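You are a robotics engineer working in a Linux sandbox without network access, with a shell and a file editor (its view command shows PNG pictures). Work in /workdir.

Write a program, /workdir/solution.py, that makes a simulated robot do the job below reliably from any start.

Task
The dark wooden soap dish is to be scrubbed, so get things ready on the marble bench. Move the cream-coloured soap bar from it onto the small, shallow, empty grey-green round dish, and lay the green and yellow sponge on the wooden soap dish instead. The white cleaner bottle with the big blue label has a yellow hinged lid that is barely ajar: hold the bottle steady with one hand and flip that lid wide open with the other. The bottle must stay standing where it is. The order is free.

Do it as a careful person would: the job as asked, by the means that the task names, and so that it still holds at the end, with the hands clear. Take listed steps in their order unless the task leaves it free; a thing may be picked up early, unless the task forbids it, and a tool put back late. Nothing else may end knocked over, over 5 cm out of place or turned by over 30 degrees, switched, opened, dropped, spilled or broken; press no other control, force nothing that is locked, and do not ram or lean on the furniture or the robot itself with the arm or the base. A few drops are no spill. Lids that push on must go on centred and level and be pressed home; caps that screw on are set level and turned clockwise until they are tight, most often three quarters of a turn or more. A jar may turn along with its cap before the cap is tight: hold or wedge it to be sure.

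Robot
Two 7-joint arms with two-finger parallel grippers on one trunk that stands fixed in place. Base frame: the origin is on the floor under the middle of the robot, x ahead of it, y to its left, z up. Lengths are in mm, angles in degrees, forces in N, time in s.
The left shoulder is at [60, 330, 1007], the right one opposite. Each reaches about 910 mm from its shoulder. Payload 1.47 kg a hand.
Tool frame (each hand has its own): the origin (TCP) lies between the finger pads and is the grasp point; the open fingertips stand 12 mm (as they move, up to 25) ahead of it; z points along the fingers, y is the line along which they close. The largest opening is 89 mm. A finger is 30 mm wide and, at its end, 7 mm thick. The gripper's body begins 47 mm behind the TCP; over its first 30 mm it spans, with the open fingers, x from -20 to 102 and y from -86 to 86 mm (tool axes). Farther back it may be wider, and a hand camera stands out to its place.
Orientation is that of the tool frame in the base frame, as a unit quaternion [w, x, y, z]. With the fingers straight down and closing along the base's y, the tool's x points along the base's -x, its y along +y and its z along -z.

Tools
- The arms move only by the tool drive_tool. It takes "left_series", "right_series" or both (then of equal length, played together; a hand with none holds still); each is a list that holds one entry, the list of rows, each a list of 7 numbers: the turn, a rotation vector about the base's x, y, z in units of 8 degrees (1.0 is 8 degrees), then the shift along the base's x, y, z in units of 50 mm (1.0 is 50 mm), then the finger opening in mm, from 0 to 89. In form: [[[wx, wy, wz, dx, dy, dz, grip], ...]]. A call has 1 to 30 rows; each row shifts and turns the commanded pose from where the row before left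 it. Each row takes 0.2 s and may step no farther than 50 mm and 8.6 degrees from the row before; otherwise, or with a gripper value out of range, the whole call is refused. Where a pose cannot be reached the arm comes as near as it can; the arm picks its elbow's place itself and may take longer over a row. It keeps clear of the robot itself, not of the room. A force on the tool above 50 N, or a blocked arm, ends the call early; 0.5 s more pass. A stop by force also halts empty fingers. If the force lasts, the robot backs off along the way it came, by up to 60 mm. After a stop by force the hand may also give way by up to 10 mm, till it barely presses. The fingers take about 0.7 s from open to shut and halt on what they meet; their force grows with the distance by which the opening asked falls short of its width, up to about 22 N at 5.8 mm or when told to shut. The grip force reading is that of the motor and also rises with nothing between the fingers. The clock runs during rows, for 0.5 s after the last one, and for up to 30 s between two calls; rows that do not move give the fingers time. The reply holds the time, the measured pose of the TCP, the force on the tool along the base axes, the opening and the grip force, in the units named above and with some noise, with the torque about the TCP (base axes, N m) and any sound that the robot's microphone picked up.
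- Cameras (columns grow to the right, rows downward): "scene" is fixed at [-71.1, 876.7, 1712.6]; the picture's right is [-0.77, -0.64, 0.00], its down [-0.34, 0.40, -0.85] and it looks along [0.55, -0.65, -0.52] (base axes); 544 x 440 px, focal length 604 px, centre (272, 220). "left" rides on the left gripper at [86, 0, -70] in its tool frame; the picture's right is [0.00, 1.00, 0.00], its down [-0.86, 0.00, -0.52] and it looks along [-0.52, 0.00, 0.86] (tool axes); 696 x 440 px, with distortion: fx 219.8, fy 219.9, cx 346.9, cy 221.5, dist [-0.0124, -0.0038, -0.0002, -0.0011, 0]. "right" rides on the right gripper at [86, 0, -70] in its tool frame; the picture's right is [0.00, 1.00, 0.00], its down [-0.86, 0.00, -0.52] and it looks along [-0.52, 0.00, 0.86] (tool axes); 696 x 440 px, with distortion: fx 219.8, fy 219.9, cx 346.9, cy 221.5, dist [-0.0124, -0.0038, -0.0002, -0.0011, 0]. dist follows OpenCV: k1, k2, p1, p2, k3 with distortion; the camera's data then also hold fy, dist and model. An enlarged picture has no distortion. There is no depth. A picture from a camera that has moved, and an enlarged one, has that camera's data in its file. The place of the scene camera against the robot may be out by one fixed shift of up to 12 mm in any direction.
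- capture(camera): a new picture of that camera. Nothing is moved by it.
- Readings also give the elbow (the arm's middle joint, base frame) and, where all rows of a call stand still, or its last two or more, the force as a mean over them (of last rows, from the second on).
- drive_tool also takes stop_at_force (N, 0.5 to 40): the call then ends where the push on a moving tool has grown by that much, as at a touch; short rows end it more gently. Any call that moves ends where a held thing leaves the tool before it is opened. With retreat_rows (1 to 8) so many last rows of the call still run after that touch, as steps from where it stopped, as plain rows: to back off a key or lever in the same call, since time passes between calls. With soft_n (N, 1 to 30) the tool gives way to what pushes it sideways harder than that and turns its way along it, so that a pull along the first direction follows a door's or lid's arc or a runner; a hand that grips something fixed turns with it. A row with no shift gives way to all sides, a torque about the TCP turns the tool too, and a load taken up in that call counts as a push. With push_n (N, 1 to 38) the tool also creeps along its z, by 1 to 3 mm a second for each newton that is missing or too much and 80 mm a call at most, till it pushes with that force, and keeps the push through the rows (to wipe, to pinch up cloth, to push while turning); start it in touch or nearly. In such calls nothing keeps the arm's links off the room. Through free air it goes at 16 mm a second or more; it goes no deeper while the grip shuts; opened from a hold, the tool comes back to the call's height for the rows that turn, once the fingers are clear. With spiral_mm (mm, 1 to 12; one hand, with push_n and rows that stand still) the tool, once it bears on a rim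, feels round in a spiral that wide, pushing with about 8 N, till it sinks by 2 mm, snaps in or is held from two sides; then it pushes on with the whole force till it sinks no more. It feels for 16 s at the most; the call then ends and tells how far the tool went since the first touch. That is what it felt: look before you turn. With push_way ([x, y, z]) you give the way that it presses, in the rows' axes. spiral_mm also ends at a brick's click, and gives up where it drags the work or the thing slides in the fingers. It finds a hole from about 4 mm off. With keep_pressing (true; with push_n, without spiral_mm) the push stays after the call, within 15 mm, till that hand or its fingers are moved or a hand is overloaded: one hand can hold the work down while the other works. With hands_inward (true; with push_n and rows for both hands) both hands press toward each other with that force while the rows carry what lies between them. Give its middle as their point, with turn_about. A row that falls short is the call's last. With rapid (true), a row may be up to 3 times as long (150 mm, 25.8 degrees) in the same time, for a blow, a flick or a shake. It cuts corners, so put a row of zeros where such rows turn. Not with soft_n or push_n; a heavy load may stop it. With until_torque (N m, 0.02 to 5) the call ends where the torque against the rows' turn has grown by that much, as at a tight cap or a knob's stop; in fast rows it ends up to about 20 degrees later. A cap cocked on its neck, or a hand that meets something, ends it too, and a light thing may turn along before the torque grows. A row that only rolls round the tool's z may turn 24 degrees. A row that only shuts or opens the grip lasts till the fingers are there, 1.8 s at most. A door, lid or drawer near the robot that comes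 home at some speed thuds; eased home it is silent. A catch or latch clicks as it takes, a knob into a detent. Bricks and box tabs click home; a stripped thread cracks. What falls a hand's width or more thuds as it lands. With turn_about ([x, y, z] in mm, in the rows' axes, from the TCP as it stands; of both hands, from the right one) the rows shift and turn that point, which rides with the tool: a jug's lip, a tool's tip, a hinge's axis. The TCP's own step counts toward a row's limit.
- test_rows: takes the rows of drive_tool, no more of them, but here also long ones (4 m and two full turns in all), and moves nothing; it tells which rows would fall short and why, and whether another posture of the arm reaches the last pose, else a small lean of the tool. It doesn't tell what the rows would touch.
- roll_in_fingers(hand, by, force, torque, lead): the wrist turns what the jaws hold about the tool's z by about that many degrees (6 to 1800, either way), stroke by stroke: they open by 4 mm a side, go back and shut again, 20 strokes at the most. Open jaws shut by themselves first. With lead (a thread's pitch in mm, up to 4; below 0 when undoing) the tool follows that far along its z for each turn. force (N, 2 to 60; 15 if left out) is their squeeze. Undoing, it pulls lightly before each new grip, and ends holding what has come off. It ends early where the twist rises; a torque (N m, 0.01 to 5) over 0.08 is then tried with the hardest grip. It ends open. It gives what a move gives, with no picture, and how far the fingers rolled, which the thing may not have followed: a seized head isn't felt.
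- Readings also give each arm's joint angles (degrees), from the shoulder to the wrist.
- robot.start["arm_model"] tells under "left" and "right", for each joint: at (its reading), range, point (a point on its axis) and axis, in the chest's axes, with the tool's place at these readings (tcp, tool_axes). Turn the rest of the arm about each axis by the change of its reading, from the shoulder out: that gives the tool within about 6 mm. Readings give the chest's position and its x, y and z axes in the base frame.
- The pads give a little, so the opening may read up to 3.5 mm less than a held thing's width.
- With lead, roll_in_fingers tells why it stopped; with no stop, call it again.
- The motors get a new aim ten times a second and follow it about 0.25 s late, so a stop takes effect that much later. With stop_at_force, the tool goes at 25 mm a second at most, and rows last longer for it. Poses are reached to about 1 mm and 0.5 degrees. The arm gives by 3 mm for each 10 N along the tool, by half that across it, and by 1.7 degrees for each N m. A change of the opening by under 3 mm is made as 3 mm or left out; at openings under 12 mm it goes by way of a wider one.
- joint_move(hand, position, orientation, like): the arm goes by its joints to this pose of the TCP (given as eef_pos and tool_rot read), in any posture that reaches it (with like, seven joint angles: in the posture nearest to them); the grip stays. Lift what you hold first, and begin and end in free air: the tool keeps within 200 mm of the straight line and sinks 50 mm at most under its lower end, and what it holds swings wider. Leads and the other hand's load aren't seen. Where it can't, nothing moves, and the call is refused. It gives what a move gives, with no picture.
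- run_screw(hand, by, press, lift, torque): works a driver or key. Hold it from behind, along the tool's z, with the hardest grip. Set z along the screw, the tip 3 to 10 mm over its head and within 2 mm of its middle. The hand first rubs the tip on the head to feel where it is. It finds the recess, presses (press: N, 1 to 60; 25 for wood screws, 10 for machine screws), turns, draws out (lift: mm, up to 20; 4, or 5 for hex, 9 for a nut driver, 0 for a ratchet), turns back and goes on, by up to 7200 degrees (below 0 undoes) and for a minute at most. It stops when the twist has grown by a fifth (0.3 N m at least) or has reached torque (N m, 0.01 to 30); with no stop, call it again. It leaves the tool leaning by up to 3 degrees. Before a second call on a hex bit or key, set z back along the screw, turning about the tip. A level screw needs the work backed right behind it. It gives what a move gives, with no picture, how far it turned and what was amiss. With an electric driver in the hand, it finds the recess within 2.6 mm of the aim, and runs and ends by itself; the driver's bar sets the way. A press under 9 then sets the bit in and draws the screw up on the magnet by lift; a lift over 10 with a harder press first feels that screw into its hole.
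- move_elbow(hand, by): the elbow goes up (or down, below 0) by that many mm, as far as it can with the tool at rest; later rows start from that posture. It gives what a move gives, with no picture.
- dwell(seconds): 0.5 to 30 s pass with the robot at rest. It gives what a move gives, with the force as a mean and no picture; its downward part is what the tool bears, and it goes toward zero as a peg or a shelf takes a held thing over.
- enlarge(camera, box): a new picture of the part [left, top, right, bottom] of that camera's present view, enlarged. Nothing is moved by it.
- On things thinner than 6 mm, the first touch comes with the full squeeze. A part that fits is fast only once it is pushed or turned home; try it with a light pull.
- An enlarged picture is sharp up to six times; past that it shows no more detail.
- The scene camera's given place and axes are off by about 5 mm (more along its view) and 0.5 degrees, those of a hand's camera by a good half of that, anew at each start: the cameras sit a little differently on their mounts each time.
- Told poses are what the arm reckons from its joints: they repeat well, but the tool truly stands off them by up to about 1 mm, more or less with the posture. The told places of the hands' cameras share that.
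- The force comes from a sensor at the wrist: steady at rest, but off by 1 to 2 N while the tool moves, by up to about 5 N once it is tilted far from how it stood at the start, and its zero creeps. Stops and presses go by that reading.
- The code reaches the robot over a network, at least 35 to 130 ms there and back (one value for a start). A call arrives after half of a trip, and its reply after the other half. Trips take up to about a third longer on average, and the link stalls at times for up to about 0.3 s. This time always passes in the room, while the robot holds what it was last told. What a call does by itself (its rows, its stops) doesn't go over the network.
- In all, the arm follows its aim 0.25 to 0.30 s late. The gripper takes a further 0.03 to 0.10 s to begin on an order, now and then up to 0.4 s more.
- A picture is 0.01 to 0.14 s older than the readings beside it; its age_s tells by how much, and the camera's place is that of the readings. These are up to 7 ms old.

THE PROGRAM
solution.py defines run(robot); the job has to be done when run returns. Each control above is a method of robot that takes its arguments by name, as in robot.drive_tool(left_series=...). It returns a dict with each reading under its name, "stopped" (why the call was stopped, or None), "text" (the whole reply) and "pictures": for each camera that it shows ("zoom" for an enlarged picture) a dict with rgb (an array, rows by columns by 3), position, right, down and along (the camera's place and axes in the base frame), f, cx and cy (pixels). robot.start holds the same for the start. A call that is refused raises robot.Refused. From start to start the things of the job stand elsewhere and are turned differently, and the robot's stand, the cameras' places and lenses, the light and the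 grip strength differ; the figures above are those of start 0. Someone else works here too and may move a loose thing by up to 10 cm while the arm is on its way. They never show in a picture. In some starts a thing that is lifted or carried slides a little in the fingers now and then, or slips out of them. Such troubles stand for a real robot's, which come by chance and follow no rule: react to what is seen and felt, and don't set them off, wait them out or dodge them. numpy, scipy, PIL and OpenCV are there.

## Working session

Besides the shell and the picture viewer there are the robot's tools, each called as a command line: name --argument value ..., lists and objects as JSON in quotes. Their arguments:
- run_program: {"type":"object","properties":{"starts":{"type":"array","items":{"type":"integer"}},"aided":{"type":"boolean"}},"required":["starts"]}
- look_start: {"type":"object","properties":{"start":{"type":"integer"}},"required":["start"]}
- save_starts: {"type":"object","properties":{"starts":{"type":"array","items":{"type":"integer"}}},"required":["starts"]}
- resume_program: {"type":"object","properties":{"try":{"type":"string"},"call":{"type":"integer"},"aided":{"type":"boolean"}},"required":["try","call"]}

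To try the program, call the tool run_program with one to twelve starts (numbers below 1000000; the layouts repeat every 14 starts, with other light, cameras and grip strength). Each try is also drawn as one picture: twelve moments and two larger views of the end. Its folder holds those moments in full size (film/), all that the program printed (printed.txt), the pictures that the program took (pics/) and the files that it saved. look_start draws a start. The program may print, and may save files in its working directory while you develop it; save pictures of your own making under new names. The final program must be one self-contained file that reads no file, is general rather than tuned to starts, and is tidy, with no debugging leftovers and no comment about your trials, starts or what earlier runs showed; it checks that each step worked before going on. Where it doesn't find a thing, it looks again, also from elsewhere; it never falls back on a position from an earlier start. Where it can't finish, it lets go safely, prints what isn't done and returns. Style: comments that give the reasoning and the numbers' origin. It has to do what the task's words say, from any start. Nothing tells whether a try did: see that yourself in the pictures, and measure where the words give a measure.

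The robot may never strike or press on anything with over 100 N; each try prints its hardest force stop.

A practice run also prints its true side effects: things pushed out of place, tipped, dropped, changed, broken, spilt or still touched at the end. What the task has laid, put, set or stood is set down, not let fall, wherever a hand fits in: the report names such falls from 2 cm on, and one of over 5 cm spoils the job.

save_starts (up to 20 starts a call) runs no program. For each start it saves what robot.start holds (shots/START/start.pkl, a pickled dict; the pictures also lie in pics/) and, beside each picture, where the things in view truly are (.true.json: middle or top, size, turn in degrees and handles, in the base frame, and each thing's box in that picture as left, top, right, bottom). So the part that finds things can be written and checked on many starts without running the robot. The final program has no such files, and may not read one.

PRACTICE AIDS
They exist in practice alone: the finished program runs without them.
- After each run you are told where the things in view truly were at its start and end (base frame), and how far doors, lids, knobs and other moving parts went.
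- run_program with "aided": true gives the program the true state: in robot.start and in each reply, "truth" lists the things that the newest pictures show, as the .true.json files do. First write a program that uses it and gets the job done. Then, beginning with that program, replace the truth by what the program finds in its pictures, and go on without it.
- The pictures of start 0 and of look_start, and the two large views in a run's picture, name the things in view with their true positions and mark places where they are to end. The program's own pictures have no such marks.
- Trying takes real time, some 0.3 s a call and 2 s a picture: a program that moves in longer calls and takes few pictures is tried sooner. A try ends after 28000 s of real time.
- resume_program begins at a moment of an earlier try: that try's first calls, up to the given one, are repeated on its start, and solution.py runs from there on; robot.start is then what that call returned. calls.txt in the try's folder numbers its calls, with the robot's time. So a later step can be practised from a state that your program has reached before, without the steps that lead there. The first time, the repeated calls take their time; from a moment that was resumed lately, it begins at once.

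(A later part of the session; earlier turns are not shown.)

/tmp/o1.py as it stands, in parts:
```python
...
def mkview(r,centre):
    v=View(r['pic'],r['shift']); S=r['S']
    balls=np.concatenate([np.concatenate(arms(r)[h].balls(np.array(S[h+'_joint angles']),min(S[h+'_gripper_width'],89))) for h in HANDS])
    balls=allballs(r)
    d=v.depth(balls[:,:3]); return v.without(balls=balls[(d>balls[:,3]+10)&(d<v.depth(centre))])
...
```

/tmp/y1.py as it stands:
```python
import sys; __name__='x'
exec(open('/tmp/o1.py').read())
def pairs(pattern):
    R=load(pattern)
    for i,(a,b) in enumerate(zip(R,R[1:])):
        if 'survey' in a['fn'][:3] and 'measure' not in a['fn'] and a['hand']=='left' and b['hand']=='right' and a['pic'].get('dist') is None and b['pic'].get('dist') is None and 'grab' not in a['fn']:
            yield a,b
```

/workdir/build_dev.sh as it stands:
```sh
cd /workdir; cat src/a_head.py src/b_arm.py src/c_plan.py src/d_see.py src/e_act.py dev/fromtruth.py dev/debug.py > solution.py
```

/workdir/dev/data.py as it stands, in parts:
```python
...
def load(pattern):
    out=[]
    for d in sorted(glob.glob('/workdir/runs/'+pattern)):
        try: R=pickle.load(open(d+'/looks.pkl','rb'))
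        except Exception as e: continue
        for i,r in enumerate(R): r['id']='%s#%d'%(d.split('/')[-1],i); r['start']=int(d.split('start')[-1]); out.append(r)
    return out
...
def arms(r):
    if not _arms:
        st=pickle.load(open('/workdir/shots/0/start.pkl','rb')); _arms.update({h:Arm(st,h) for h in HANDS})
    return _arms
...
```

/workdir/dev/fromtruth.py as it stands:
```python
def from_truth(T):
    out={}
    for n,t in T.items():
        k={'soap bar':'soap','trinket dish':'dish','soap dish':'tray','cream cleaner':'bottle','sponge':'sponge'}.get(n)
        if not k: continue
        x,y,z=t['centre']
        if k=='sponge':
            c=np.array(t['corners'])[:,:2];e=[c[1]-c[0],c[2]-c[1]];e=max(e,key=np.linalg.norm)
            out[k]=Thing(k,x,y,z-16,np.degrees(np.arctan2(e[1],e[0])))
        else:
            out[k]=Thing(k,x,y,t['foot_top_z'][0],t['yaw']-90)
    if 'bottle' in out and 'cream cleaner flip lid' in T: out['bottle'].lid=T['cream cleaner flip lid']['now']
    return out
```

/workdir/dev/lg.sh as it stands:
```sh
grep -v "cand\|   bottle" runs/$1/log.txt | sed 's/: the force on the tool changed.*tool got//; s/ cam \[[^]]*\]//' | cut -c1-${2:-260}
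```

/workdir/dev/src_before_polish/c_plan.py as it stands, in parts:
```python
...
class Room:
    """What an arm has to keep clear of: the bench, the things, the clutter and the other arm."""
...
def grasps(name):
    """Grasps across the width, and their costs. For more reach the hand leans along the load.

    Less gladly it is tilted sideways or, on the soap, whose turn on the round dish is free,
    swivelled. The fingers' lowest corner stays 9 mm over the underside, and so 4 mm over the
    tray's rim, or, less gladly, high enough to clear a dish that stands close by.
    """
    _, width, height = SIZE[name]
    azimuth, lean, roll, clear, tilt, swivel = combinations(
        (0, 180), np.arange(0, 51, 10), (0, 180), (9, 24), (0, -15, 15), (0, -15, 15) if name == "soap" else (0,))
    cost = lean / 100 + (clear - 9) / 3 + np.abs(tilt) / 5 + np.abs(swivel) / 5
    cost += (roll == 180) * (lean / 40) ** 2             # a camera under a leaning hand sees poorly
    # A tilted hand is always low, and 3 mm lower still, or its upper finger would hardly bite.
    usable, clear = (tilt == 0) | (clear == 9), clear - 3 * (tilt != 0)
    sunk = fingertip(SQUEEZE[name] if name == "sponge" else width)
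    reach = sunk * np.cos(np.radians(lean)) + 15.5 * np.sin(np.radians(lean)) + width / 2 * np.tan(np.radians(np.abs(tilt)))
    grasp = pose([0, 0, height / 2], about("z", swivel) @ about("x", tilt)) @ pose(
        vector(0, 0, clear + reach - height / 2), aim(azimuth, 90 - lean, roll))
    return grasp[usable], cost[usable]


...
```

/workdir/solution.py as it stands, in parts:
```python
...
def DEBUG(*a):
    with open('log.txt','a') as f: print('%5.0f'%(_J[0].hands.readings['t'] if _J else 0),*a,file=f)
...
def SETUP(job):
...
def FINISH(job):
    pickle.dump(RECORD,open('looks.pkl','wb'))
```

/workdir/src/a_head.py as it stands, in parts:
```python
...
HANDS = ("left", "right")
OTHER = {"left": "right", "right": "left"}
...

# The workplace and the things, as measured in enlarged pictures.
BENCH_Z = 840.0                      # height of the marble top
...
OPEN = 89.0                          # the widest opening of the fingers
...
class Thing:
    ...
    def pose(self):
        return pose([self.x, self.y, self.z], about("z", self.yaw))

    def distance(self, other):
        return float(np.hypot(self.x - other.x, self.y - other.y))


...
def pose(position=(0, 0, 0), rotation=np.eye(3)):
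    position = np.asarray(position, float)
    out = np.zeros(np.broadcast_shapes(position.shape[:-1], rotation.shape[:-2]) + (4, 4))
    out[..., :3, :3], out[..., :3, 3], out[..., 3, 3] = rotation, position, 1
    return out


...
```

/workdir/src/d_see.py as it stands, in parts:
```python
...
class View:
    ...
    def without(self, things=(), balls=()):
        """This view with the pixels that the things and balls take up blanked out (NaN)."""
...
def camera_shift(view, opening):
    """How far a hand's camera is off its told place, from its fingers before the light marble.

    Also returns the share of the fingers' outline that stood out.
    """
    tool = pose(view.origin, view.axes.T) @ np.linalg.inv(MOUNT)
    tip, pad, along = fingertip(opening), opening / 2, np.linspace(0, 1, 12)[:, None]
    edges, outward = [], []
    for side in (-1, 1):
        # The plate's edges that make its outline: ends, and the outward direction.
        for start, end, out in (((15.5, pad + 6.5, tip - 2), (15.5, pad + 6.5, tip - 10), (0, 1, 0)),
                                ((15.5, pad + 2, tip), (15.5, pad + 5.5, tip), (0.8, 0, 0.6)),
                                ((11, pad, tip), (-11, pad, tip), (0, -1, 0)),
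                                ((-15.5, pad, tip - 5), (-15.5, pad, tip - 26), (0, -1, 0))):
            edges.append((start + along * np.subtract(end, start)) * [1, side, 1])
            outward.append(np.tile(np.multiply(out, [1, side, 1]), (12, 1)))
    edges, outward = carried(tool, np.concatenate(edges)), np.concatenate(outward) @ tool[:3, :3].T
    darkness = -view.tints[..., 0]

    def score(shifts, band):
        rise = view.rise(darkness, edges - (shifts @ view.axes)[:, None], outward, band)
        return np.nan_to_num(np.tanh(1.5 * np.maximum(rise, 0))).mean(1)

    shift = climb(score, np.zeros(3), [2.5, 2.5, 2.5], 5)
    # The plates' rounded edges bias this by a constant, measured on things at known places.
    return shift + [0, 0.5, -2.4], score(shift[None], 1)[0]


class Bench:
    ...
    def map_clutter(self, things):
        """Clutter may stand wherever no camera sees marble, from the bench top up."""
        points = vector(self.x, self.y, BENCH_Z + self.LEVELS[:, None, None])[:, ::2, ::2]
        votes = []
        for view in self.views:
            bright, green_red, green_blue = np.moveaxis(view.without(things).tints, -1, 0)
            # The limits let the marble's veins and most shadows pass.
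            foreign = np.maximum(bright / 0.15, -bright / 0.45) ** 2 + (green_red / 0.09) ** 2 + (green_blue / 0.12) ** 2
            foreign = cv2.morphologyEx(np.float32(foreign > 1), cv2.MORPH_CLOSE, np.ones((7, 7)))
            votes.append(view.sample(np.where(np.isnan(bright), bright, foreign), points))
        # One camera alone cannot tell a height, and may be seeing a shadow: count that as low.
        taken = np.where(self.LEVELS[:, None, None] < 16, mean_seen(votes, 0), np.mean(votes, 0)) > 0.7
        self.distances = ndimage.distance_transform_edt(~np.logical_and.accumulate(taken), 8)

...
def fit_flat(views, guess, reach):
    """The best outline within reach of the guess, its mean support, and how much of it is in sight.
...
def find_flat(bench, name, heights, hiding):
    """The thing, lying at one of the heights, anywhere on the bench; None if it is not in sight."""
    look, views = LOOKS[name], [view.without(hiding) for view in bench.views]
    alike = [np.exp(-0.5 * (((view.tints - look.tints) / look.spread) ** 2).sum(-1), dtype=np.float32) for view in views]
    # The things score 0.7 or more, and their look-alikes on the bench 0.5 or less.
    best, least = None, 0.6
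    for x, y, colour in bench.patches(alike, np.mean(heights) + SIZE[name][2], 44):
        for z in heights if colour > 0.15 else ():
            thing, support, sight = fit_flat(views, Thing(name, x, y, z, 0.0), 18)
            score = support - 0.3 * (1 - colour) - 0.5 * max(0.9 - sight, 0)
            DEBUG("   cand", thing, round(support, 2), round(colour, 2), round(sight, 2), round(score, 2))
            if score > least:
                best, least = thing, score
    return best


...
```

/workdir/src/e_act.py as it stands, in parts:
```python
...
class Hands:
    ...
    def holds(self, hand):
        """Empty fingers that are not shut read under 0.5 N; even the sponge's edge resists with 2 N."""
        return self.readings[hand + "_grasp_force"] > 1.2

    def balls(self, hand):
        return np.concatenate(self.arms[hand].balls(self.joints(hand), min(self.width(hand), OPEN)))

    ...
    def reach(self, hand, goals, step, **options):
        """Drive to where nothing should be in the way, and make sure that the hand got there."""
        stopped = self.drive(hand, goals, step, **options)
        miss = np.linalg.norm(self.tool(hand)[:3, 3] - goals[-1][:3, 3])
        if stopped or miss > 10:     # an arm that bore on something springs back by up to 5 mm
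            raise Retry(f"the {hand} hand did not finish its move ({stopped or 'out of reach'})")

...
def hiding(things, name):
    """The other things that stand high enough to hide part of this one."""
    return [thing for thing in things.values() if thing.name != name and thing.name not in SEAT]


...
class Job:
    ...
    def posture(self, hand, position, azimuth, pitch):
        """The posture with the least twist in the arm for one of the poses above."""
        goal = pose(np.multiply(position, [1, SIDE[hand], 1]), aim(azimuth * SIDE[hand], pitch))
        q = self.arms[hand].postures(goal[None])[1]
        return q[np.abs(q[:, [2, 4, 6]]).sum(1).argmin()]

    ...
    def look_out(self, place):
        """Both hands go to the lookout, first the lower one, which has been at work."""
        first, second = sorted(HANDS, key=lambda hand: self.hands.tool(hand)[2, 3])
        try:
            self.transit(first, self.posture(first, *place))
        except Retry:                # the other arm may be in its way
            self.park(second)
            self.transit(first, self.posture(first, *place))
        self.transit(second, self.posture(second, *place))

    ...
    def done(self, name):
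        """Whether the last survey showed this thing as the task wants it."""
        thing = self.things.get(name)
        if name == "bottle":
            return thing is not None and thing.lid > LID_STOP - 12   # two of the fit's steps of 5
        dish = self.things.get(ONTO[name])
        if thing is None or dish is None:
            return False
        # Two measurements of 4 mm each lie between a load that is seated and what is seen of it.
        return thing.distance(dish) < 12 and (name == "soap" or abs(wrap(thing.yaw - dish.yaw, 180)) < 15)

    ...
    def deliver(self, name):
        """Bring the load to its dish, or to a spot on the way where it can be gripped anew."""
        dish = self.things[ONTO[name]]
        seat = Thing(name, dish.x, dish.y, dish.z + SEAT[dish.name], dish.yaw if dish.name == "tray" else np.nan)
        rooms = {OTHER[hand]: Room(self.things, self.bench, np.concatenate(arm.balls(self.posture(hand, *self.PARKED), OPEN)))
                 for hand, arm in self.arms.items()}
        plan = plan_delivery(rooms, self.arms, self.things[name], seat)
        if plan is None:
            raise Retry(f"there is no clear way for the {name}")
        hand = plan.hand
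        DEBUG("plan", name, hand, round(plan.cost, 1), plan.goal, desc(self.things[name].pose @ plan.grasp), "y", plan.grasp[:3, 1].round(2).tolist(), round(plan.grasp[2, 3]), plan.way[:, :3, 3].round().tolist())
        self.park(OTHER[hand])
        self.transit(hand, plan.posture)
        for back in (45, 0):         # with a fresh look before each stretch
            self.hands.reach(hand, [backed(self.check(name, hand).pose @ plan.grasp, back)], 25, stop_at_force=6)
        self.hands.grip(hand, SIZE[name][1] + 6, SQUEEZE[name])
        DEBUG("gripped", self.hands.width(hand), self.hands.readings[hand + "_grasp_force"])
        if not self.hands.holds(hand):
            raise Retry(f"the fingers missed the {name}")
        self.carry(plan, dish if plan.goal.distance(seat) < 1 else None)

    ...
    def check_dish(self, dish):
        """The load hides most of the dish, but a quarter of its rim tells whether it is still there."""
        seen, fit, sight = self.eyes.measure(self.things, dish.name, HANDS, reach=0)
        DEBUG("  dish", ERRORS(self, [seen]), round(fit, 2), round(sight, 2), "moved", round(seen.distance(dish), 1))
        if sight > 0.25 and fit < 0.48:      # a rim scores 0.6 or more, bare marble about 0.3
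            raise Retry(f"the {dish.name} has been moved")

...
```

```bash
cd /workdir && python - <<'E'
def edit(p,*pairs):
    s=open(p).read()
    for a,b in pairs:
        assert s.count(a)==1,(a,s.count(a)); s=s.replace(a,b)
    open(p,'w').write(s)
edit('src/a_head.py',
('# The workplace and the things, as measured in enlarged pictures.','# The dimensions of the workplace and of the things; those of the cap are read off enlarged pictures.'))
edit('src/d_see.py',
('''    # The things score 0.7 or more, and their look-alikes on the bench 0.5 or less.
''','''    # A sharp outline of the wrong colour earns half the support, so more than that is asked.
'''),
('''    # The plates' rounded edges bias this by a constant, measured on things at known places.
''','''    # The plates' rounded edges bias the fit by a constant, calibrated against things at known places.
'''),
('''            foreign = np.maximum(bright / 0.15, -bright / 0.45) ** 2 + (green_red / 0.09) ** 2 + (green_blue / 0.12) ** 2
''','''            foreign = np.maximum(bright / 0.15, -bright / 0.45) ** 2
            foreign += (green_red / 0.09) ** 2 + (green_blue / 0.12) ** 2
'''),
('''    alike = [np.exp(-0.5 * (((view.tints - look.tints) / look.spread) ** 2).sum(-1), dtype=np.float32) for view in views]
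''','''    alike = [np.exp(-0.5 * (((view.tints - look.tints) / look.spread) ** 2).sum(-1), dtype=np.float32)
             for view in views]
'''))
edit('src/c_plan.py',
('''    reach = sunk * np.cos(np.radians(lean)) + 15.5 * np.sin(np.radians(lean)) + width / 2 * np.tan(np.radians(np.abs(tilt)))
''','''    reach = sunk * np.cos(np.radians(lean)) + 15.5 * np.sin(np.radians(lean))     # 15.5 is half a finger's width
    reach += width / 2 * np.tan(np.radians(np.abs(tilt)))
'''))
edit('src/e_act.py',
('# an arm that bore on something springs back by up to 5 mm','# after a touch the hand may give way by up to 10 mm'),
('''        # Two measurements of 4 mm each lie between a load that is seated and what is seen of it.
''','''        # The load and its dish are each seen to about 4 mm, and a load is set down as well as that.
'''),
('''        rooms = {OTHER[hand]: Room(self.things, self.bench, np.concatenate(arm.balls(self.posture(hand, *self.PARKED), OPEN)))
                 for hand, arm in self.arms.items()}
''','''        parked = {hand: np.concatenate(self.arms[hand].balls(self.posture(hand, *self.PARKED), OPEN)) for hand in HANDS}
        rooms = {hand: Room(self.things, self.bench, parked[OTHER[hand]]) for hand in HANDS}
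'''),
('''        except Retry:
            if hands.holds(hand):''','''        except (Retry, hands.robot.Refused):
            if hands.holds(hand):'''),
('but a quarter of its rim tells','but a third of its rim tells'),
('''        if sight > 0.25 and fit < 0.48:      # a rim scores 0.6 or more, bare marble about 0.3''',
 '''        if sight > 0.35 and fit < 0.48:      # less than any sharp edge would earn'''))
E
cat > build_final.sh <<'E'
cd /workdir; cat src/a_head.py src/b_arm.py src/c_plan.py src/d_see.py src/e_act.py | grep -vE '^\s*(if [^:]*: )?(DEBUG|SETUP|FINISH)\(' > solution.py
E
sh build_final.sh; python -c "import solution"; grep -n "DEBUG\|SETUP\|FINISH\|ERRORS\|desc\|truth" solution.py; awk 'length>120{print FILENAME": "FNR": "length}' solution.py; python -m pyflakes solution.py 2>&1 | head; wc solution.py; grep -n "#" solution.py | cut -c1-170 | sed -n 1,200p
```

```text
584:# A hand's camera on its tool, from the robot's description.
python3.13: No module named pyflakes
 1412  9353 72503 solution.py
17:# The dimensions of the workplace and of the things; those of the cap are read off enlarged pictures.
18:BENCH_Z = 840.0                      # height of the marble top
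19:SIZE = {                             # length, width, height
22:    "tray": (103.0, 78.0, 10.0),     # the dark wooden soap dish
23:    "dish": (87.0, 87.0, 20.0),      # the grey-green round dish
24:    "bottle": (46.0, 80.0, 205.0),   # its "length" runs from the hinge to the lid's tab
26:SEAT = {"tray": 5.0, "dish": 20.0}   # a load lies on the tray's floor, but on the dish's rim
28:HINGE_HEIGHT = 207.0                 # over the bench, at the back of the cap
29:AJAR, LID_STOP = 20.0, 150.0         # the lid's angle when it is barely ajar and wide open
31:OPEN = 89.0                          # the widest opening of the fingers
32:# The openings asked to hold a load: the full force on the slippery soap, about 6 N on the sponge.
35:RANDOM = np.random.default_rng(0)    # for the planners' samples
47:    z: float                         # of its underside
48:    yaw: float                       # direction of its length
49:    lid: float = 0.0                 # the bottle's lid angle
59:# ---------------------------------------------------------------- geometry
117:# ---------------------------------------------------------------- the robot's body
133:    balls = [(0, side * (opening / 2 + out), tip - back, 13)                  # knuckles
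135:    balls += [(x, y, -57, 13) for x in (-14, 14) for y in (-38, -13, 13, 38)]   # palm
137:    balls += [(0, 0, -155, 43), (0, 0, -200, 46), (0, 0, -250, 52)]           # flange and last link
138:    balls += [(-42, 0, -100, 30)]                                             # box under the body
139:    balls += [(90, 0, -81, 21), (62, 0, -102, 12)]                            # camera and its stalk
169:        # Stay 6 degrees off the stops, short of a straight elbow (joint 4 at 23), and with the
170:        # wrist (joint 6) bent so little that the camera cannot meet the forearm.
189:        lever = 200.0                # a radian of turn weighs as much as this many mm
216:        # Seed the wrist with the z-y-z angles from the straight wrist to the goal.
238:# ---------------------------------------------------------------- planning
258:    # The bottle narrows to its neck from 150 mm up. A raised lid stands up to 45 mm over
259:    # the hinge and, wide open, reaches 42 mm behind it.
269:    poses: np.ndarray                # steps x candidates x 4 x 4
271:    touches: tuple = ()              # what the fingers and the load may come close to
272:    load: np.ndarray = None          # candidates x balls x 4, in the tool frame
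279:    bench: object                    # a Bench, or None until it has been seen
280:    other_arm: np.ndarray = None     # its balls
283:    # The gap that must be kept, and the gap from which on nothing more is gained. The tall
284:    # bottle would topple, so it gets more room than the flat things; the clutter's map
285:    # overstates heights, so it may be grazed.
298:        else:                        # unseen, anything may stand on it up to 300 mm high
334:                good &= arm.allowed(q) & (step < 45)       # a larger step is a wrist flipping over
335:                # A stretched elbow and a straight wrist both make the arm's answer uncertain.
354:    posture: np.ndarray              # the joint angles in which to begin
355:    grasp: np.ndarray = None         # the tool's pose in the thing's frame
356:    way: np.ndarray = None           # the tool poses through which a load is carried
360:STAND_OFF = 110.0                    # a hand looks at its work from this far back along the fingers
361:ON_TOP = 35.0                        # a load whose middle is this near to a dish's lies on it
375:    cost += (roll == 180) * (lean / 40) ** 2             # a camera under a leaning hand sees poorly
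376:    # A tilted hand is always low, and 3 mm lower still, or its upper finger would hardly bite.
379:    reach = sunk * np.cos(np.radians(lean)) + 15.5 * np.sin(np.radians(lean))     # 15.5 is half a finger's width
425:    # Draw the ways' grasps, the cheaper ones more often.
454:    # Both arms reach best near the middle.
467:    relay = 1.5                      # the cost of setting down and picking up once more
469:        if least < 4.5:              # roomy enough to search no further
486:    # Across the thickness the TCP stops short of the middle, to keep the palm off the bottle.
539:    # A lid that stands half open takes up all the room that it will sweep through.
565:    via[:, 1] = np.maximum(via[:, 1] - RANDOM.uniform(0, 30, 300), -50)   # leaning back lifts the hand
582:# ---------------------------------------------------------------- seeing
584:# A hand's camera on its tool, from the robot's description.
672:        # The plate's edges that make its outline: ends, and the outward direction.
687:    # The plates' rounded edges bias the fit by a constant, calibrated against things at known places.
694:    LEVELS = np.arange(4, 240, 8)    # heights at which clutter is looked for
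697:        # The front edge is where the dark floor gives way to the light marble.
712:        points = vector(self.x, self.y, BENCH_Z)[:106:2, ::2]    # the back is too crowded
741:            # The limits let the marble's veins and most shadows pass.
746:        # One camera alone cannot tell a height, and may be seeing a shadow: count that as low.
761:    tints: tuple                     # of its top, against the marble's
762:    spread: tuple                    # by how much they may differ
763:    mix: tuple                       # the mix of tints in which its outline is a step of about 1
764:    corner: float                    # the radius of its corners
765:    shows: tuple                     # from and to which height it has this colour and outline
805:        # A side that faces the camera ends at its lower edge, the others at the upper one.
808:        if thing.name == "soap":     # its sides may be as dull as the marble, so that only its top shows
821:        # A hidden stretch counts as a fair one, or fits would shun whatever hides the thing.
838:    # A sharp outline of the wrong colour earns half the support, so more than that is asked.
854:        # Glare leaves the lid as pale as wood, but with more red in it than the cap has elsewhere.
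874:    def on_body(face, y, z):         # the body's section is a superellipse
900:            # A window of 170 px at 1 mm each; 1 for yellow, -1 for anything else, 0 for unknown.
903:            # A camera's tilt errs in step with the distance, so nearer views weigh more.
942:        return both / max(either, 300)   # a sliver of under 300 mm2 proves little
961:        # A lid that is nearly shut looks much the same from all sides. The labels' rims give the
962:        # yaw, and the lid's slope, weighted to about their range, helps to tell front from back.
973:# ---------------------------------------------------------------- working the robot
1023:        # The arm follows 0.3 s late; a still row lets it arrive before it is read.
1030:        if stopped or miss > 10:     # after a touch the hand may give way by up to 10 mm
1064:        self.clearness = {hand: 0.6 for hand in HANDS}   # with less, the told place is the better one
1101:        for name in ("sponge", "soap", "dish", "tray"):      # those that may hide others come first
1107:            # What a load lies on tells its height better than the pictures do.
1119:        # So short a piece of rim gives the middle only to about 10 mm.
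1149:        # As the task says, the soap is on the tray to begin with.
1156:        if load in known and known[load].distance(dish) < ON_TOP:    # they were moved together
1163:    load = replace(things[name], z=BENCH_Z - 10)     # its balls' middles are then level with the rims
1173:# ---------------------------------------------------------------- the job
1175:# The soap has to make room for the sponge, and an open lid would be in the way of the hands.
1183:    # Poses (position, azimuth, pitch) of the left hand, mirrored for the right. All are well
1184:    # above the bottle. A nearly level hand has the marble behind its fingers.
1227:        except Retry:                # the other arm may be in its way
1247:            return thing is not None and thing.lid > LID_STOP - 12   # two of the fit's steps of 5
1251:        # The load and its dish are each seen to about 4 mm, and a load is set down as well as that.
1285:        for back in (45, 0):         # with a fresh look before each stretch
1317:        if sight > 0.35 and fit < 0.48:      # less than any sharp edge would earn
1325:            if attempt:              # a sponge can cling to a fingertip; pinching it works it loose
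1331:            # It takes clear evidence to count a load as clinging, and then again to count it as free.
1352:        for back in (55, 0):         # this hand tells left from right, the parked one the distance
1354:        # The fingers pause just short of the bottle, so as to meet it slowly.
1365:        # Along their closing line the holding fingers know the bottle's middle to a millimetre.
1373:        # The lid runs about 7 degrees ahead of the nose, and a light touch tells its stop.
1391:    tries = dict.fromkeys(STEPS, 7)  # a step takes one, or up to three if its load changes hands
```

```bash
cd /workdir && cat dev/fakemove.py; sh build_dev.sh; cat dev/fakemove.py >> solution.py; sh dev/lg.sh 032_start72 200 | tail -32
```

```text
_deliver=Job.deliver; _faked=set()
def _fakedeliver(self,name):
    if name not in _faked:
        _faked.add(name)
        rng=np.random.default_rng(int(abs(self.eyes.shift['right']*1000).sum())+len(name))
        d=self.things[ONTO[name]]
        for _ in range(200):
            r=rng.uniform(14,100) if rng.random()<0.5 else rng.uniform(14,40); a=rng.uniform(0,2*np.pi)
            f=replace(d,x=d.x+r*np.cos(a),y=d.y+r*np.sin(a))
            balls=placed(f.pose,load_balls(name))
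            gap=min(g for _,g in Room(self.things,self.bench).gaps(balls,(d.name,'bench')))
            if gap>20 and f.x>self.bench.front+50: break
        DEBUG('FAKED',d,'->',f,round(r)); self.things[d.name]=f
    return _deliver(self,name)
Job.deliver=_fakedeliver
STEPS.pop('bottle')
  100    carry 2 67.9 27.8 [-0.2, 0.2, -1.5]
  100   dish dish(790 -218 840 y0)[-0.5 1.5 0 y0] 0.78 0.71 moved 1.1
  101    carry 3 67.9 28.1 [-0.1, 0.7, -2.1]
  101   dish dish(788 -220 840 y0)[-1.5 0.5 0 y0] 0.6 0.54 moved 2.5
  105 stopped right stopped in row 15 (right hand)
  105 down 0 [0.1 0.  0.9] [-0.1, 0.1, -0.9] 67.9
  108   along 0.44 0.74
  118   covered dish(790 -218 840 y0) dish(790 -216 840 y0) 0.75 0.38 moved 1.1
  118 survey 518.0 bottle(758 143 840 y197 lid21)[-1.0 1.8 0 y1 lid20] sponge(563 217 840 y38)[-1.0 2.0 0 y-0] soap(790 -216 860 y62)[-0.5 1.5 0 y0] dish(790 -218 840 y0)[0.0 2.5 0 y0] tray(630 -148 8
  118 FAKED tray(630 -148 840 y90) -> tray(681 -127 840 y90) 56
  118 plan sponge right 1.9 sponge(681 -127 845 y90) az 38 pitch 70 y [0.0, -1.0, 0.0] 36 [[563.0, 217.0, 906.0], [602.0, 102.0, 906.0], [642.0, -13.0, 906.0], [681.0, -127.0, 906.0]]
  132   check ('right',) sponge(564 216 840 y38)[0.0 1.0 0 y-0] 0.98 1.0 moved 1.4
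  136   check ('right',) sponge(564 216 840 y38)[-0.5 1.0 0 y-0] 0.97 1.0 moved 0.5
  141 gripped 44.8 7.8
  143    carry 0 44.1 6.1 [0.1, -0.1, 0.0]
  145    carry 1 44.1 6.0 [0.0, 0.3, 0.0]
  148    carry 2 44.1 5.6 [0.2, 0.1, 0.0]
  148   dish tray(677 -127 840 y100)[48.4 22.7 0 y11] 0.0 0.0 moved 4.0
  150    carry 3 44.1 5.6 [0.1, 0.1, 0.2]
  150   dish tray(683 -124 840 y97)[54.4 25.7 0 y8] 0.65 0.75 moved 3.6
  153 stopped right stopped in row 11 (right hand)
  153 down 0 [0.6 0.9 8.6] [0.0, 0.5, 2.0] 44.4
  156   along 0.86 0.49
  162 stopped right stopped in row 16 (right hand)
  162 down 1 [ 1.  -6.5 20.9] [0.4, 0.4, 2.0] 43.8
  166   along 0.59 0.58
  176   covered dish(790 -218 840 y0) dish(790 -216 840 y0) 0.74 0.38 moved 1.1
  176 survey 518.0 bottle(758 143 840 y196 lid21)[-1.0 1.6 0 y0 lid20] soap(790 -216 860 y62)[-0.5 1.5 0 y0] dish(790 -218 840 y0)[0.0 2.5 0 y0] tray(628 -148 840 y-90)[-0.5 2.0 0 y0]
  184   covered dish(790 -218 840 y0) dish(791 -216 840 y0) 0.85 0.33 moved 1.8
  184 survey 518.0 bottle(758 143 840 y196 lid21)[-1.0 1.6 0 y0 lid20] soap(790 -216 860 y62)[-0.5 1.5 0 y0] dish(790 -218 840 y0)[0.0 2.5 0 y0] tray(628 -148 840 y-90)[-0.5 2.0 0 y0]
  191   covered dish(790 -218 840 y0) dish(792 -216 840 y0) 0.71 0.33 moved 2.5
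  191 survey 518.0 bottle(758 143 840 y196 lid21)[-1.0 1.6 0 y0 lid20] soap(790 -216 860 y62)[-0.5 1.5 0 y0] dish(790 -218 840 y0)[0.0 2.5 0 y0] tray(628 -148 840 y-90)[-0.5 2.0 0 y0]
```

run_program --starts '[72]' --aided true

```text
start 72: the program ran to its end; ended at 357 s after 255 calls; force stops 0; side effects: none; picture: runs/034_start72/film.png
truly, at the start (base frame, mm): soap bar middle [630.0, -150.0, 862.0], turned 0.0 degrees; trinket dish middle [790.0, -220.0, 850.0], turned 61.0 degrees; sponge middle [564.0, 215.0, 856.0]; soap dish middle [630.0, -150.0, 845.0], turned 0.0 degrees; cream cleaner middle [759.0, 141.0, 943.0], turned -74.0 degrees; cream cleaner flip lid middle [761.0, 142.0, 1057.0], turned to 20.0 degrees (shut 0.0, open 150.0)
truly, at the end (base frame, mm): soap bar middle [793.0, -220.0, 877.0], turned -82.0 degrees; trinket dish middle [790.0, -220.0, 850.0], turned 61.0 degrees; sponge middle [626.0, -149.0, 863.0]; soap dish middle [629.0, -150.0, 845.0], turned 0.0 degrees; cream cleaner middle [759.0, 141.0, 943.0], turned -74.0 degrees; cream cleaner flip lid middle [761.0, 142.0, 1057.0], turned to 20.0 degrees (shut 0.0, open 150.0)
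truly, parts that move: cream cleaner flip lid turns from 0 (shut) to 150 (open) degrees: 20 at the start, 20 to 20 on the way, 20 at the end; dial turns from 0 (shut) to 355 (open) degrees: 0 at the start, 0 to 0 on the way, 0 at the end; brush button slides from 0 (shut) to 2 (open) mm: -0 at the start, -0 to -0 on the way, -0 at the end; top middle drawer slides from 0 (shut) to 380 (open) mm: 0 at the start, 0 to 0 on the way, 0 at the end; top right drawer slides from 0 (shut) to 380 (open) mm: 0 at the start, 0 to 0 on the way, 0 at the end; steamer switch slides from 0 (shut) to 12 (open) mm: 0 at the start, 0 to 0 on the way, 0 at the end; top left drawer slides from 0 (shut) to 380 (open) mm: 0 at the start, 0 to 0 on the way, 0 at the end; lighter trigger slides from 0 (shut) to 5 (open) mm: -0 at the start, -0 to -0 on the way, -0 at the end
Looking again: the dish has been moved
Done: the soap and the sponge are in place and the lid is wide open.
```

```bash
cd /workdir && sh dev/lg.sh 034_start72 170 | grep -A40 "FAKED tray" | grep -v "carry\|covered"; sh build_final.sh; python -c "import solution"; md5sum solution.py
```

```text
  122 FAKED tray(630 -148 840 y-90) -> tray(681 -127 840 y-90) 56
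  122 plan sponge right 1.9 sponge(681 -127 845 y90) az 38 pitch 70 y [0.0, -1.0, 0.0] 36 [[562.0, 217.0, 906.0], [602.0, 102.0, 906.0], [642.0, -13.0, 906.0], [681.0, -1
  135   check ('right',) sponge(564 216 840 y38)[-0.5 1.0 0 y0] 0.98 1.0 moved 1.4
  140   check ('right',) sponge(564 216 840 y38)[0.0 1.0 0 y-0] 0.97 1.0 moved 0.5
  144 gripped 44.8 7.1
  150   dish tray(675 -123 840 y-84)[46.4 26.7 0 y6] 0.0 0.0 moved 7.2
  153   dish tray(684 -125 840 y-88)[54.9 25.2 0 y2] 0.62 0.79 moved 3.5
  156 stopped right stopped in row 11 (right hand)
  156 down 0 [-0.  -0.2  9. ] [-0.1, 0.2, 1.8] 44.8
  159   along 0.79 0.41
  165 stopped right stopped in row 16 (right hand)
  165 down 1 [ 0.1 -7.6 22. ] [0.2, 0.3, 2.1] 42.3
  168   along 0.58 0.57
  176 stopped right stopped in row 22 (right hand)
  176 down 2 [ 0.1 -9.8 22.9] [0.3, 0.0, 2.7] 41.3
  178   along 0.57 0.57
  186 stopped right stopped in row 22 (right hand)
  186 down 3 [ -0.  -10.1  23.1] [0.0, 0.4, 1.9] 41.6
  189   along 0.58 0.55
  196 stopped right stopped in row 22 (right hand)
  196 down 4 [  0.1 -11.6  23.1] [-0.1, 0.2, 2.3] 42.0
  199   along 0.56 0.49
  207 stopped right stopped in row 25 (right hand)
  207 down 5 [ -0.7 -10.   20.7] [-0.5, 0.1, 2.8] 42.0
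  210   along 0.52 0.52
  221 survey 518.0 bottle(758 143 840 y197 lid20)[-0.6 1.8 0 y1 lid20] sponge(678 -152 846 y-94)[-3.5 1.5 -1 y2] soap(789 -216 860 y46)[0.0 1.5 0 y0] dish(804 -206 840 y0
  221 plan soap right 0.5 soap(804 -206 860 y24) az 46 pitch 70 y [0.0, -1.0, 0.0] 32 [[789.0, -216.0, 917.0], [794.0, -213.0, 917.0], [799.0, -210.0, 917.0], [804.0, -20
  234   check ('right',) soap(788 -218 860 y46)[-0.5 0.0 0 y0] 0.81 1.0 moved 1.6
  238   check ('right',) soap(788 -218 860 y46)[-0.5 0.0 0 y-0] 0.85 1.0 moved 0.0
  243 gripped 67.9 27.7
  248   dish dish(803 -208 840 y0)[13.0 12.5 0 y0] 0.52 0.46 moved 1.8
  249   dish dish(808 -208 840 y0)[18.5 12.5 0 y0] 0.5 0.46 moved 4.1
e8850e7e554844a9056d48127de33b3e  solution.py
```

```bash
cd /workdir && awk '$1>=211' runs/034_start72/log.txt | grep -v "carry" | cut -c1-330
```

```text
  221    bottle bottle(758 143 840 y197 lid20) 0.95
  221    cand sponge(680 -152 843 y-94) 0.73 0.8 2.0 0.67
  221    cand sponge(671 -148 860 y80) 0.57 0.8 2.0 0.51
  221    cand sponge(703 -173 843 y-20) 0.46 0.3 2.0 0.25
  221    cand sponge(699 -171 860 y-13) 0.43 0.3 2.0 0.22
  221    cand soap(795 -227 843 y48) 0.63 0.98 2.0 0.62
  221    cand soap(789 -216 860 y46) 0.9 0.98 2.0 0.9
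  221    cand soap(850 -338 843 y-20) 0.31 0.91 2.0 0.28
  221    cand soap(840 -318 860 y-52) 0.32 0.91 2.0 0.29
  221    cand soap(1010 -580 843 y71) 0.48 0.64 2.0 0.37
  221    cand soap(1008 -558 860 y-13) 0.45 0.64 2.0 0.34
  221    cand dish(912 -604 840 y0) 0.46 0.61 1.75 0.34
  221    cand dish(937 -636 840 y0) 0.3 0.43 1.58 0.13
  221    cand dish(1059 -504 840 y0) 0.46 0.3 2.0 0.25
  221   covered dish(790 -218 840 y0) dish(804 -206 840 y0) 0.61 0.54 moved 18.2
  221    cand tray(631 -148 840 y-92) 0.96 0.65 1.17 0.85
  221    cand tray(642 -165 840 y-6) 0.72 0.41 1.04 0.54
  221    cand tray(860 310 840 y-90) 0.31 0.3 1.0 0.1
  221 survey 518.0 bottle(758 143 840 y197 lid20)[-0.6 1.8 0 y1 lid20] sponge(678 -152 846 y-94)[-3.5 1.5 -1 y2] soap(789 -216 860 y46)[0.0 1.5 0 y0] dish(804 -206 840 y0)[14.5 13.5 0 y0] tray(631 -148 840 y-92)[2.0 2.0 0 y-2]
  221 plan soap right 0.5 soap(804 -206 860 y24) az 46 pitch 70 cam [0.6 0.7 0.3] y [0.0, -1.0, 0.0] 32 [[789.0, -216.0, 917.0], [794.0, -213.0, 917.0], [799.0, -210.0, 917.0], [804.0, -206.0, 917.0]]
  234   check ('right',) soap(788 -218 860 y46)[-0.5 0.0 0 y0] 0.81 1.0 moved 1.6
  238   check ('right',) soap(788 -218 860 y46)[-0.5 0.0 0 y-0] 0.85 1.0 moved 0.0
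  243 gripped 67.9 27.7
  248   dish dish(803 -208 840 y0)[13.0 12.5 0 y0] 0.52 0.46 moved 1.8
  249   dish dish(808 -208 840 y0)[18.5 12.5 0 y0] 0.5 0.46 moved 4.1
  253 stopped right stopped in row 16 (right hand): the force on the tool changed by as much as was asked; the commanded pose now lies on the row's line, as far along as the tool got
  253 down 0 [ 0.5 -0.2  0.5] [0.2, -0.6, -0.7] 67.9
  256   along 0.3 0.78
  265    bottle bottle(758 143 840 y197 lid20) 0.94
  265    cand sponge(680 -152 843 y-94) 0.73 0.8 2.0 0.68
  265    cand sponge(671 -148 860 y81) 0.57 0.8 2.0 0.51
  265    cand sponge(703 -171 843 y-18) 0.46 0.3 2.0 0.25
  265    cand sponge(698 -171 860 y-14) 0.43 0.3 2.0 0.22
  265    cand soap(816 -207 843 y21) 0.62 0.99 2.0 0.62
  265    cand soap(804 -204 860 y24) 0.91 0.99 2.0 0.9
  265    cand soap(850 -340 843 y-17) 0.32 0.91 2.0 0.29
  265    cand soap(838 -318 860 y-52) 0.33 0.91 2.0 0.3
  265    cand soap(1010 -578 843 y72) 0.47 0.63 2.0 0.36
  265    cand soap(1000 -544 860 y72) 0.48 0.63 2.0 0.37
  265    cand dish(910 -602 840 y0) 0.46 0.61 1.71 0.34
  265    cand dish(937 -632 840 y0) 0.3 0.45 1.58 0.13
  265    cand dish(1059 -502 840 y0) 0.43 0.31 2.0 0.23
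  265   covered dish(804 -206 840 y0) dish(792 -220 840 y0) 0.81 0.62 moved 18.1
  265    cand tray(630 -148 840 y89) 0.96 0.65 1.17 0.86
  265    cand tray(861 312 840 y-90) 0.32 0.3 1.0 0.11
  265    cand tray(983 -75 840 y80) 0.65 0.25 2.0 0.43
  265 survey 518.0 bottle(758 143 840 y197 lid20)[-1.0 2.0 0 y1 lid20] sponge(678 -151 846 y-94)[-4.0 2.0 -1 y2] soap(804 -204 860 y24)[-1.5 1.5 0 y0] dish(792 -220 840 y0)[2.5 0.0 0 y0] tray(630 -148 840 y89)[1.5 2.0 0 y-1]
  265 plan soap right 0.4 soap(792 -220 860 y8) az 24 pitch 70 cam [0.9 0.4 0.3] y [0.0, -1.0, 0.0] 32 [[804.0, -204.0, 917.0], [800.0, -210.0, 917.0], [796.0, -215.0, 917.0], [792.0, -220.0, 917.0]]
  277   check ('right',) soap(805 -205 860 y24)[-1.0 1.0 0 y0] 0.92 1.0 moved 0.7
  281   check ('right',) soap(804 -206 860 y24)[-1.5 0.5 0 y-0] 0.9 1.0 moved 0.7
  286 gripped 67.9 27.8
  290   dish dish(796 -225 840 y0)[5.5 -5.0 0 y0] 0.72 0.5 moved 5.8
  291   dish dish(796 -226 840 y0)[5.5 -5.5 0 y0] 0.74 0.46 moved 6.3
  295 stopped right stopped in row 15 (right hand): the force on the tool changed by as much as was asked; the commanded pose now lies on the row's line, as far along as the tool got
  295 down 0 [ 0.2  0.  -0.6] [0.5, -0.2, -1.2] 67.9
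  298   along 0.32 0.75
  306    bottle bottle(758 142 840 y197 lid20) 0.94
  306    cand sponge(680 -152 843 y-94) 0.73 0.81 2.0 0.68
  306    cand sponge(671 -149 860 y-98) 0.57 0.81 2.0 0.52
  306    cand sponge(703 -174 843 y-20) 0.44 0.3 2.0 0.23
  306    cand sponge(695 -171 860 y-22) 0.4 0.3 2.0 0.19
  306    cand soap(804 -219 843 y6) 0.61 0.99 2.0 0.6
  306    cand soap(792 -218 860 y8) 0.89 0.99 2.0 0.89
  306    cand soap(850 -340 843 y-18) 0.32 0.91 2.0 0.29
  306    cand soap(840 -318 860 y-52) 0.32 0.91 2.0 0.3
  306    cand soap(1011 -580 843 y72) 0.48 0.65 2.0 0.38
  306    cand soap(1035 -564 860 y62) 0.45 0.65 1.88 0.34
  306    cand dish(912 -604 840 y0) 0.47 0.59 1.71 0.35
  306    cand dish(945 -643 840 y0) 0.28 0.44 1.54 0.11
  306    cand dish(1058 -504 840 y0) 0.42 0.31 2.0 0.21
  306   covered dish(792 -220 840 y0) dish(790 -217 840 y0) 0.83 0.33 moved 3.6
  306    cand tray(630 -148 840 y-92) 0.96 0.65 1.17 0.86
  306    cand tray(642 -164 840 y-6) 0.74 0.42 1.04 0.57
  306    cand tray(856 283 840 y86) 0.33 0.29 1.0 0.12
  306 survey 518.0 bottle(758 142 840 y197 lid20)[-1.0 1.4 0 y1 lid20] sponge(678 -152 846 y-94)[-4.0 1.5 -1 y2] soap(792 -218 860 y8)[-0.5 2.0 0 y-0] dish(792 -220 840 y0)[2.5 0.0 0 y0] tray(630 -148 840 y-92)[1.5 1.5 0 y-2]
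  306 plan sponge right 0.5 sponge(630 -148 845 y-92) az 86 pitch 90 cam [0.1 1.  0. ] y [0.0, 1.0, 0.0] 32 [[678.0, -152.0, 903.0], [662.0, -150.0, 903.0], [646.0, -150.0, 903.0], [630.0, -148.0, 903.0]]
  321   check ('right',) sponge(682 -154 846 y-96)[0.5 -1.0 -1 y1] 0.87 1.0 moved 5.1
  325   check ('right',) sponge(682 -153 846 y-96)[0.5 0.0 -1 y1] 0.79 1.0 moved 1.0
  330 gripped 44.8 7.1
  334   dish tray(632 -148 840 y-90)[3.0 2.5 0 y0] 0.78 0.88 moved 1.8
  335   dish tray(632 -148 840 y-90)[3.5 2.0 0 y0] 0.83 0.79 moved 2.1
  339 stopped right stopped in row 12 (right hand): the force on the tool changed by as much as was asked; the commanded pose now lies on the row's line, as far along as the tool got
  339 down 0 [0.8 0.9 7.2] [0.2, -0.3, 1.7] 44.8
  342   along 0.43 0.83
  352    bottle bottle(758 143 840 y196 lid20) 0.95
  352    cand sponge(628 -149 843 y-90) 0.86 0.91 2.0 0.83
  352    cand sponge(624 -147 860 y90) 0.64 0.91 2.0 0.61
  352    cand sponge(628 -113 843 y-88) 0.39 0.2 2.0 0.15
  352    cand sponge(620 -112 860 y-85) 0.43 0.2 2.0 0.18
  352    cand soap(804 -220 843 y6) 0.62 0.99 2.0 0.61
  352    cand soap(792 -218 860 y8) 0.89 0.99 2.0 0.89
  352    cand soap(850 -340 843 y-15) 0.31 0.91 2.0 0.29
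  352    cand soap(840 -318 860 y-52) 0.32 0.91 2.0 0.3
  352    cand soap(1010 -578 843 y72) 0.49 0.66 2.0 0.38
  352    cand soap(1030 -588 860 y-92) 0.46 0.66 1.71 0.35
  352    cand dish(913 -604 840 y0) 0.48 0.61 1.79 0.36
  352    cand dish(934 -629 840 y0) 0.31 0.44 1.62 0.14
  352    cand dish(1058 -503 840 y0) 0.43 0.28 2.0 0.21
  352   covered dish(792 -220 840 y0) dish(788 -217 840 y0) 0.62 0.5 moved 5.8
  352    cand tray(861 312 840 y-92) 0.33 0.3 1.0 0.12
  352    cand tray(983 -70 840 y-70) 0.66 0.26 2.0 0.44
  352    cand tray(1009 -75 840 y80) 0.31 0.21 2.0 0.08
  352   covered tray(630 -148 840 y-92) tray(629 -146 840 y-90) 0.98 0.75 moved 2.9
  352 survey 518.0 bottle(758 143 840 y196 lid20)[-1.0 2.0 0 y0 lid20] sponge(628 -148 845 y-90)[1.5 0.5 -2 y0] soap(792 -218 860 y7)[-0.5 2.0 0 y-1] dish(792 -220 840 y0)[2.5 0.0 0 y0] tray(630 -148 840 y-92)[1.5 1.5 0 y-2]
```

```bash
cd /workdir && cat > /tmp/k3.py <<'E'
exec(open('/tmp/y1.py').read())
import re
out=[]
for d in sorted(glob.glob('/workdir/runs/03[234]*')):
    R=pickle.load(open(d+'/looks.pkl','rb')); rs=[r for r in R if 'find_covered' in r['fn']]
    logs=re.findall(r'covered (\w+)\((\S+) (\S+) 840 y(\S+)\) \w+\((\S+) (\S+) 840 y\S+\) (\S+) (\S+) moved (\S+)',open(d+'/log.txt').read())
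    assert len(logs)*2==len(rs),(d,len(logs),len(rs))
    for l,a,b in zip(logs,rs[::2],rs[1::2]):
        T=from_truth(a['T']); name=l[0]; exp=Thing(name,float(l[1]),float(l[2]),840.,float(l[3]))
        views=[mkview(r,exp.pose[:3,3]).without(hiding(T,name)) for r in (a,b)]
        seen,fit,sight=fit_flat(views,exp,48); h,hf,hs=fit_flat(views,exp,0)
        o=(d[-11:],name,exp.distance(T[name]),seen.distance(T[name]),seen.distance(exp),fit,sight,hf,hs,float(l[6]),float(l[8])); out.append(o)
        if o[2]>9 or o[4]>9 or o[-1]>9: print('%s %s  exp-err %4.1f seen-err %4.1f moved %4.1f | there %.2f (%.2f) here %.2f (%.2f) | online %.2f moved %.0f'%o)
print(len(out))
E
python /tmp/k3.py
```

```text
032_start77 dish  exp-err 12.0 seen-err  1.8 moved 13.8 | there 0.76 (0.62) here 0.64 (0.50) | online 0.72 moved 16
032_start81 tray  exp-err  2.0 seen-err 19.6 moved 20.9 | there 0.68 (1.00) here 0.97 (0.75) | online 0.78 moved 4
032_start81 dish  exp-err  5.0 seen-err 13.2 moved  9.0 | there 0.65 (0.33) here 0.70 (0.29) | online 0.78 moved 7
032_start81 tray  exp-err 20.6 seen-err  4.5 moved 19.3 | there 0.97 (0.33) here 0.94 (0.21) | online 0.98 moved 19
033_start75 dish  exp-err  1.0 seen-err 20.6 moved 19.8 | there 0.69 (0.21) here 0.60 (0.17) | online 0.73 moved 2
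033_start76 dish  exp-err  3.6 seen-err  5.7 moved  5.7 | there 0.70 (0.38) here 0.70 (0.38) | online 0.61 moved 10
033_start85 tray  exp-err  9.2 seen-err  3.6 moved  6.1 | there 0.58 (0.92) here 0.58 (0.92) | online 0.62 moved 7
034_start72 dish  exp-err  2.0 seen-err  3.2 moved  4.2 | there 0.71 (0.42) here 0.71 (0.42) | online 0.61 moved 18
034_start72 dish  exp-err 19.8 seen-err  2.5 moved 18.5 | there 0.80 (0.79) here 0.75 (0.21) | online 0.81 moved 18
117
```

```bash
cd /workdir && grep -h "covered" runs/03[0-4]*/log.txt | awk '$NF>11' ; grep -h "FAKED" runs/032*/log.txt | awk '{print $3,$NF}' | tr '\n' ' '
```

```text
   59   covered dish(753 -270 840 y0) dish(764 -258 840 y0) 0.72 0.62 moved 16.3
  176   covered tray(621 -181 840 y-90) tray(625 -200 840 y-89) 0.98 0.29 moved 19.4
  221   covered dish(790 -218 840 y0) dish(804 -206 840 y0) 0.61 0.54 moved 18.2
  265   covered dish(804 -206 840 y0) dish(792 -220 840 y0) 0.81 0.62 moved 18.1
dish(782 83 tray(630 55 dish(806 37 tray(630 37 dish(760 31 tray(631 87 dish(790 71 tray(630 56 dish(820 85 tray(629 88 dish(782 38 tray(632 44 dish(764 17 tray(634 36 dish(818 87 tray(628 19 dish(760 21 tray(630 67 dish(816 35 tray(678 61 
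```

```bash
cd /workdir && python - <<'E'
p='src/e_act.py'; s=open(p).read()
a='''        # So short a piece of rim gives the middle only to about 10 mm.
        return seen if seen.distance(expected) > 13 and fit > 0.58 and sight > 0.2 else expected'''
b='''        # So short a piece of rim gives the middle only to about 10 mm. The edge of a shadow can
        # earn half the support or a little more, so the colour has to fit as well.
        return seen if seen.distance(expected) > 13 and fit > 0.7 and sight > 0.2 else expected'''
assert s.count(a)==1; open(p,'w').write(s.replace(a,b))
E
sh build_final.sh; python -c "import solution"; md5sum solution.py; cp solution.py dev/final_v1.py; sed -n '1380,1414p' solution.py
```

```text
b2732a465dc0c705b2c4ad78c406f811  solution.py
    def free_hands(self):
        """Draw the hands out of their work, an empty one first so that the bottle stays held."""
        for hand in sorted(HANDS, key=self.hands.holds):
            if self.hands.asked[hand] < OPEN:
                self.hands.grip(hand, OPEN)
            if self.hands.tool(hand)[2, 3] < BENCH_Z + 300:
                self.hands.drive(hand, [backed(self.hands.tool(hand), 70)], 15, stop_at_force=10)


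def run(robot):
    """Look, do the first step that is still open, and look again: only a look counts a step as done."""
    job, undone = Job(robot), list(STEPS)
    tries = dict.fromkeys(STEPS, 7)  # a step takes one, or up to three if its load changes hands
    for attempt in range(25):
        try:
            if attempt == 0:
                job.calibrate()
            job.survey()
            undone = [name for name in STEPS if not job.done(name)]
            step = next((name for name in undone if tries[name] and job.possible(name)), None)
            if step is None:
                break
            tries[step] -= 1
            if step == "bottle":
                job.open_lid()
            else:
                job.deliver(step)
        except (Retry, robot.Refused) as trouble:
            print("Looking again:", trouble)
            job.free_hands()
    if undone:
        print("Not done:", "; ".join(STEPS[name] for name in undone))
    else:
        print("Done: the soap and the sponge are in place and the lid is wide open.")
```

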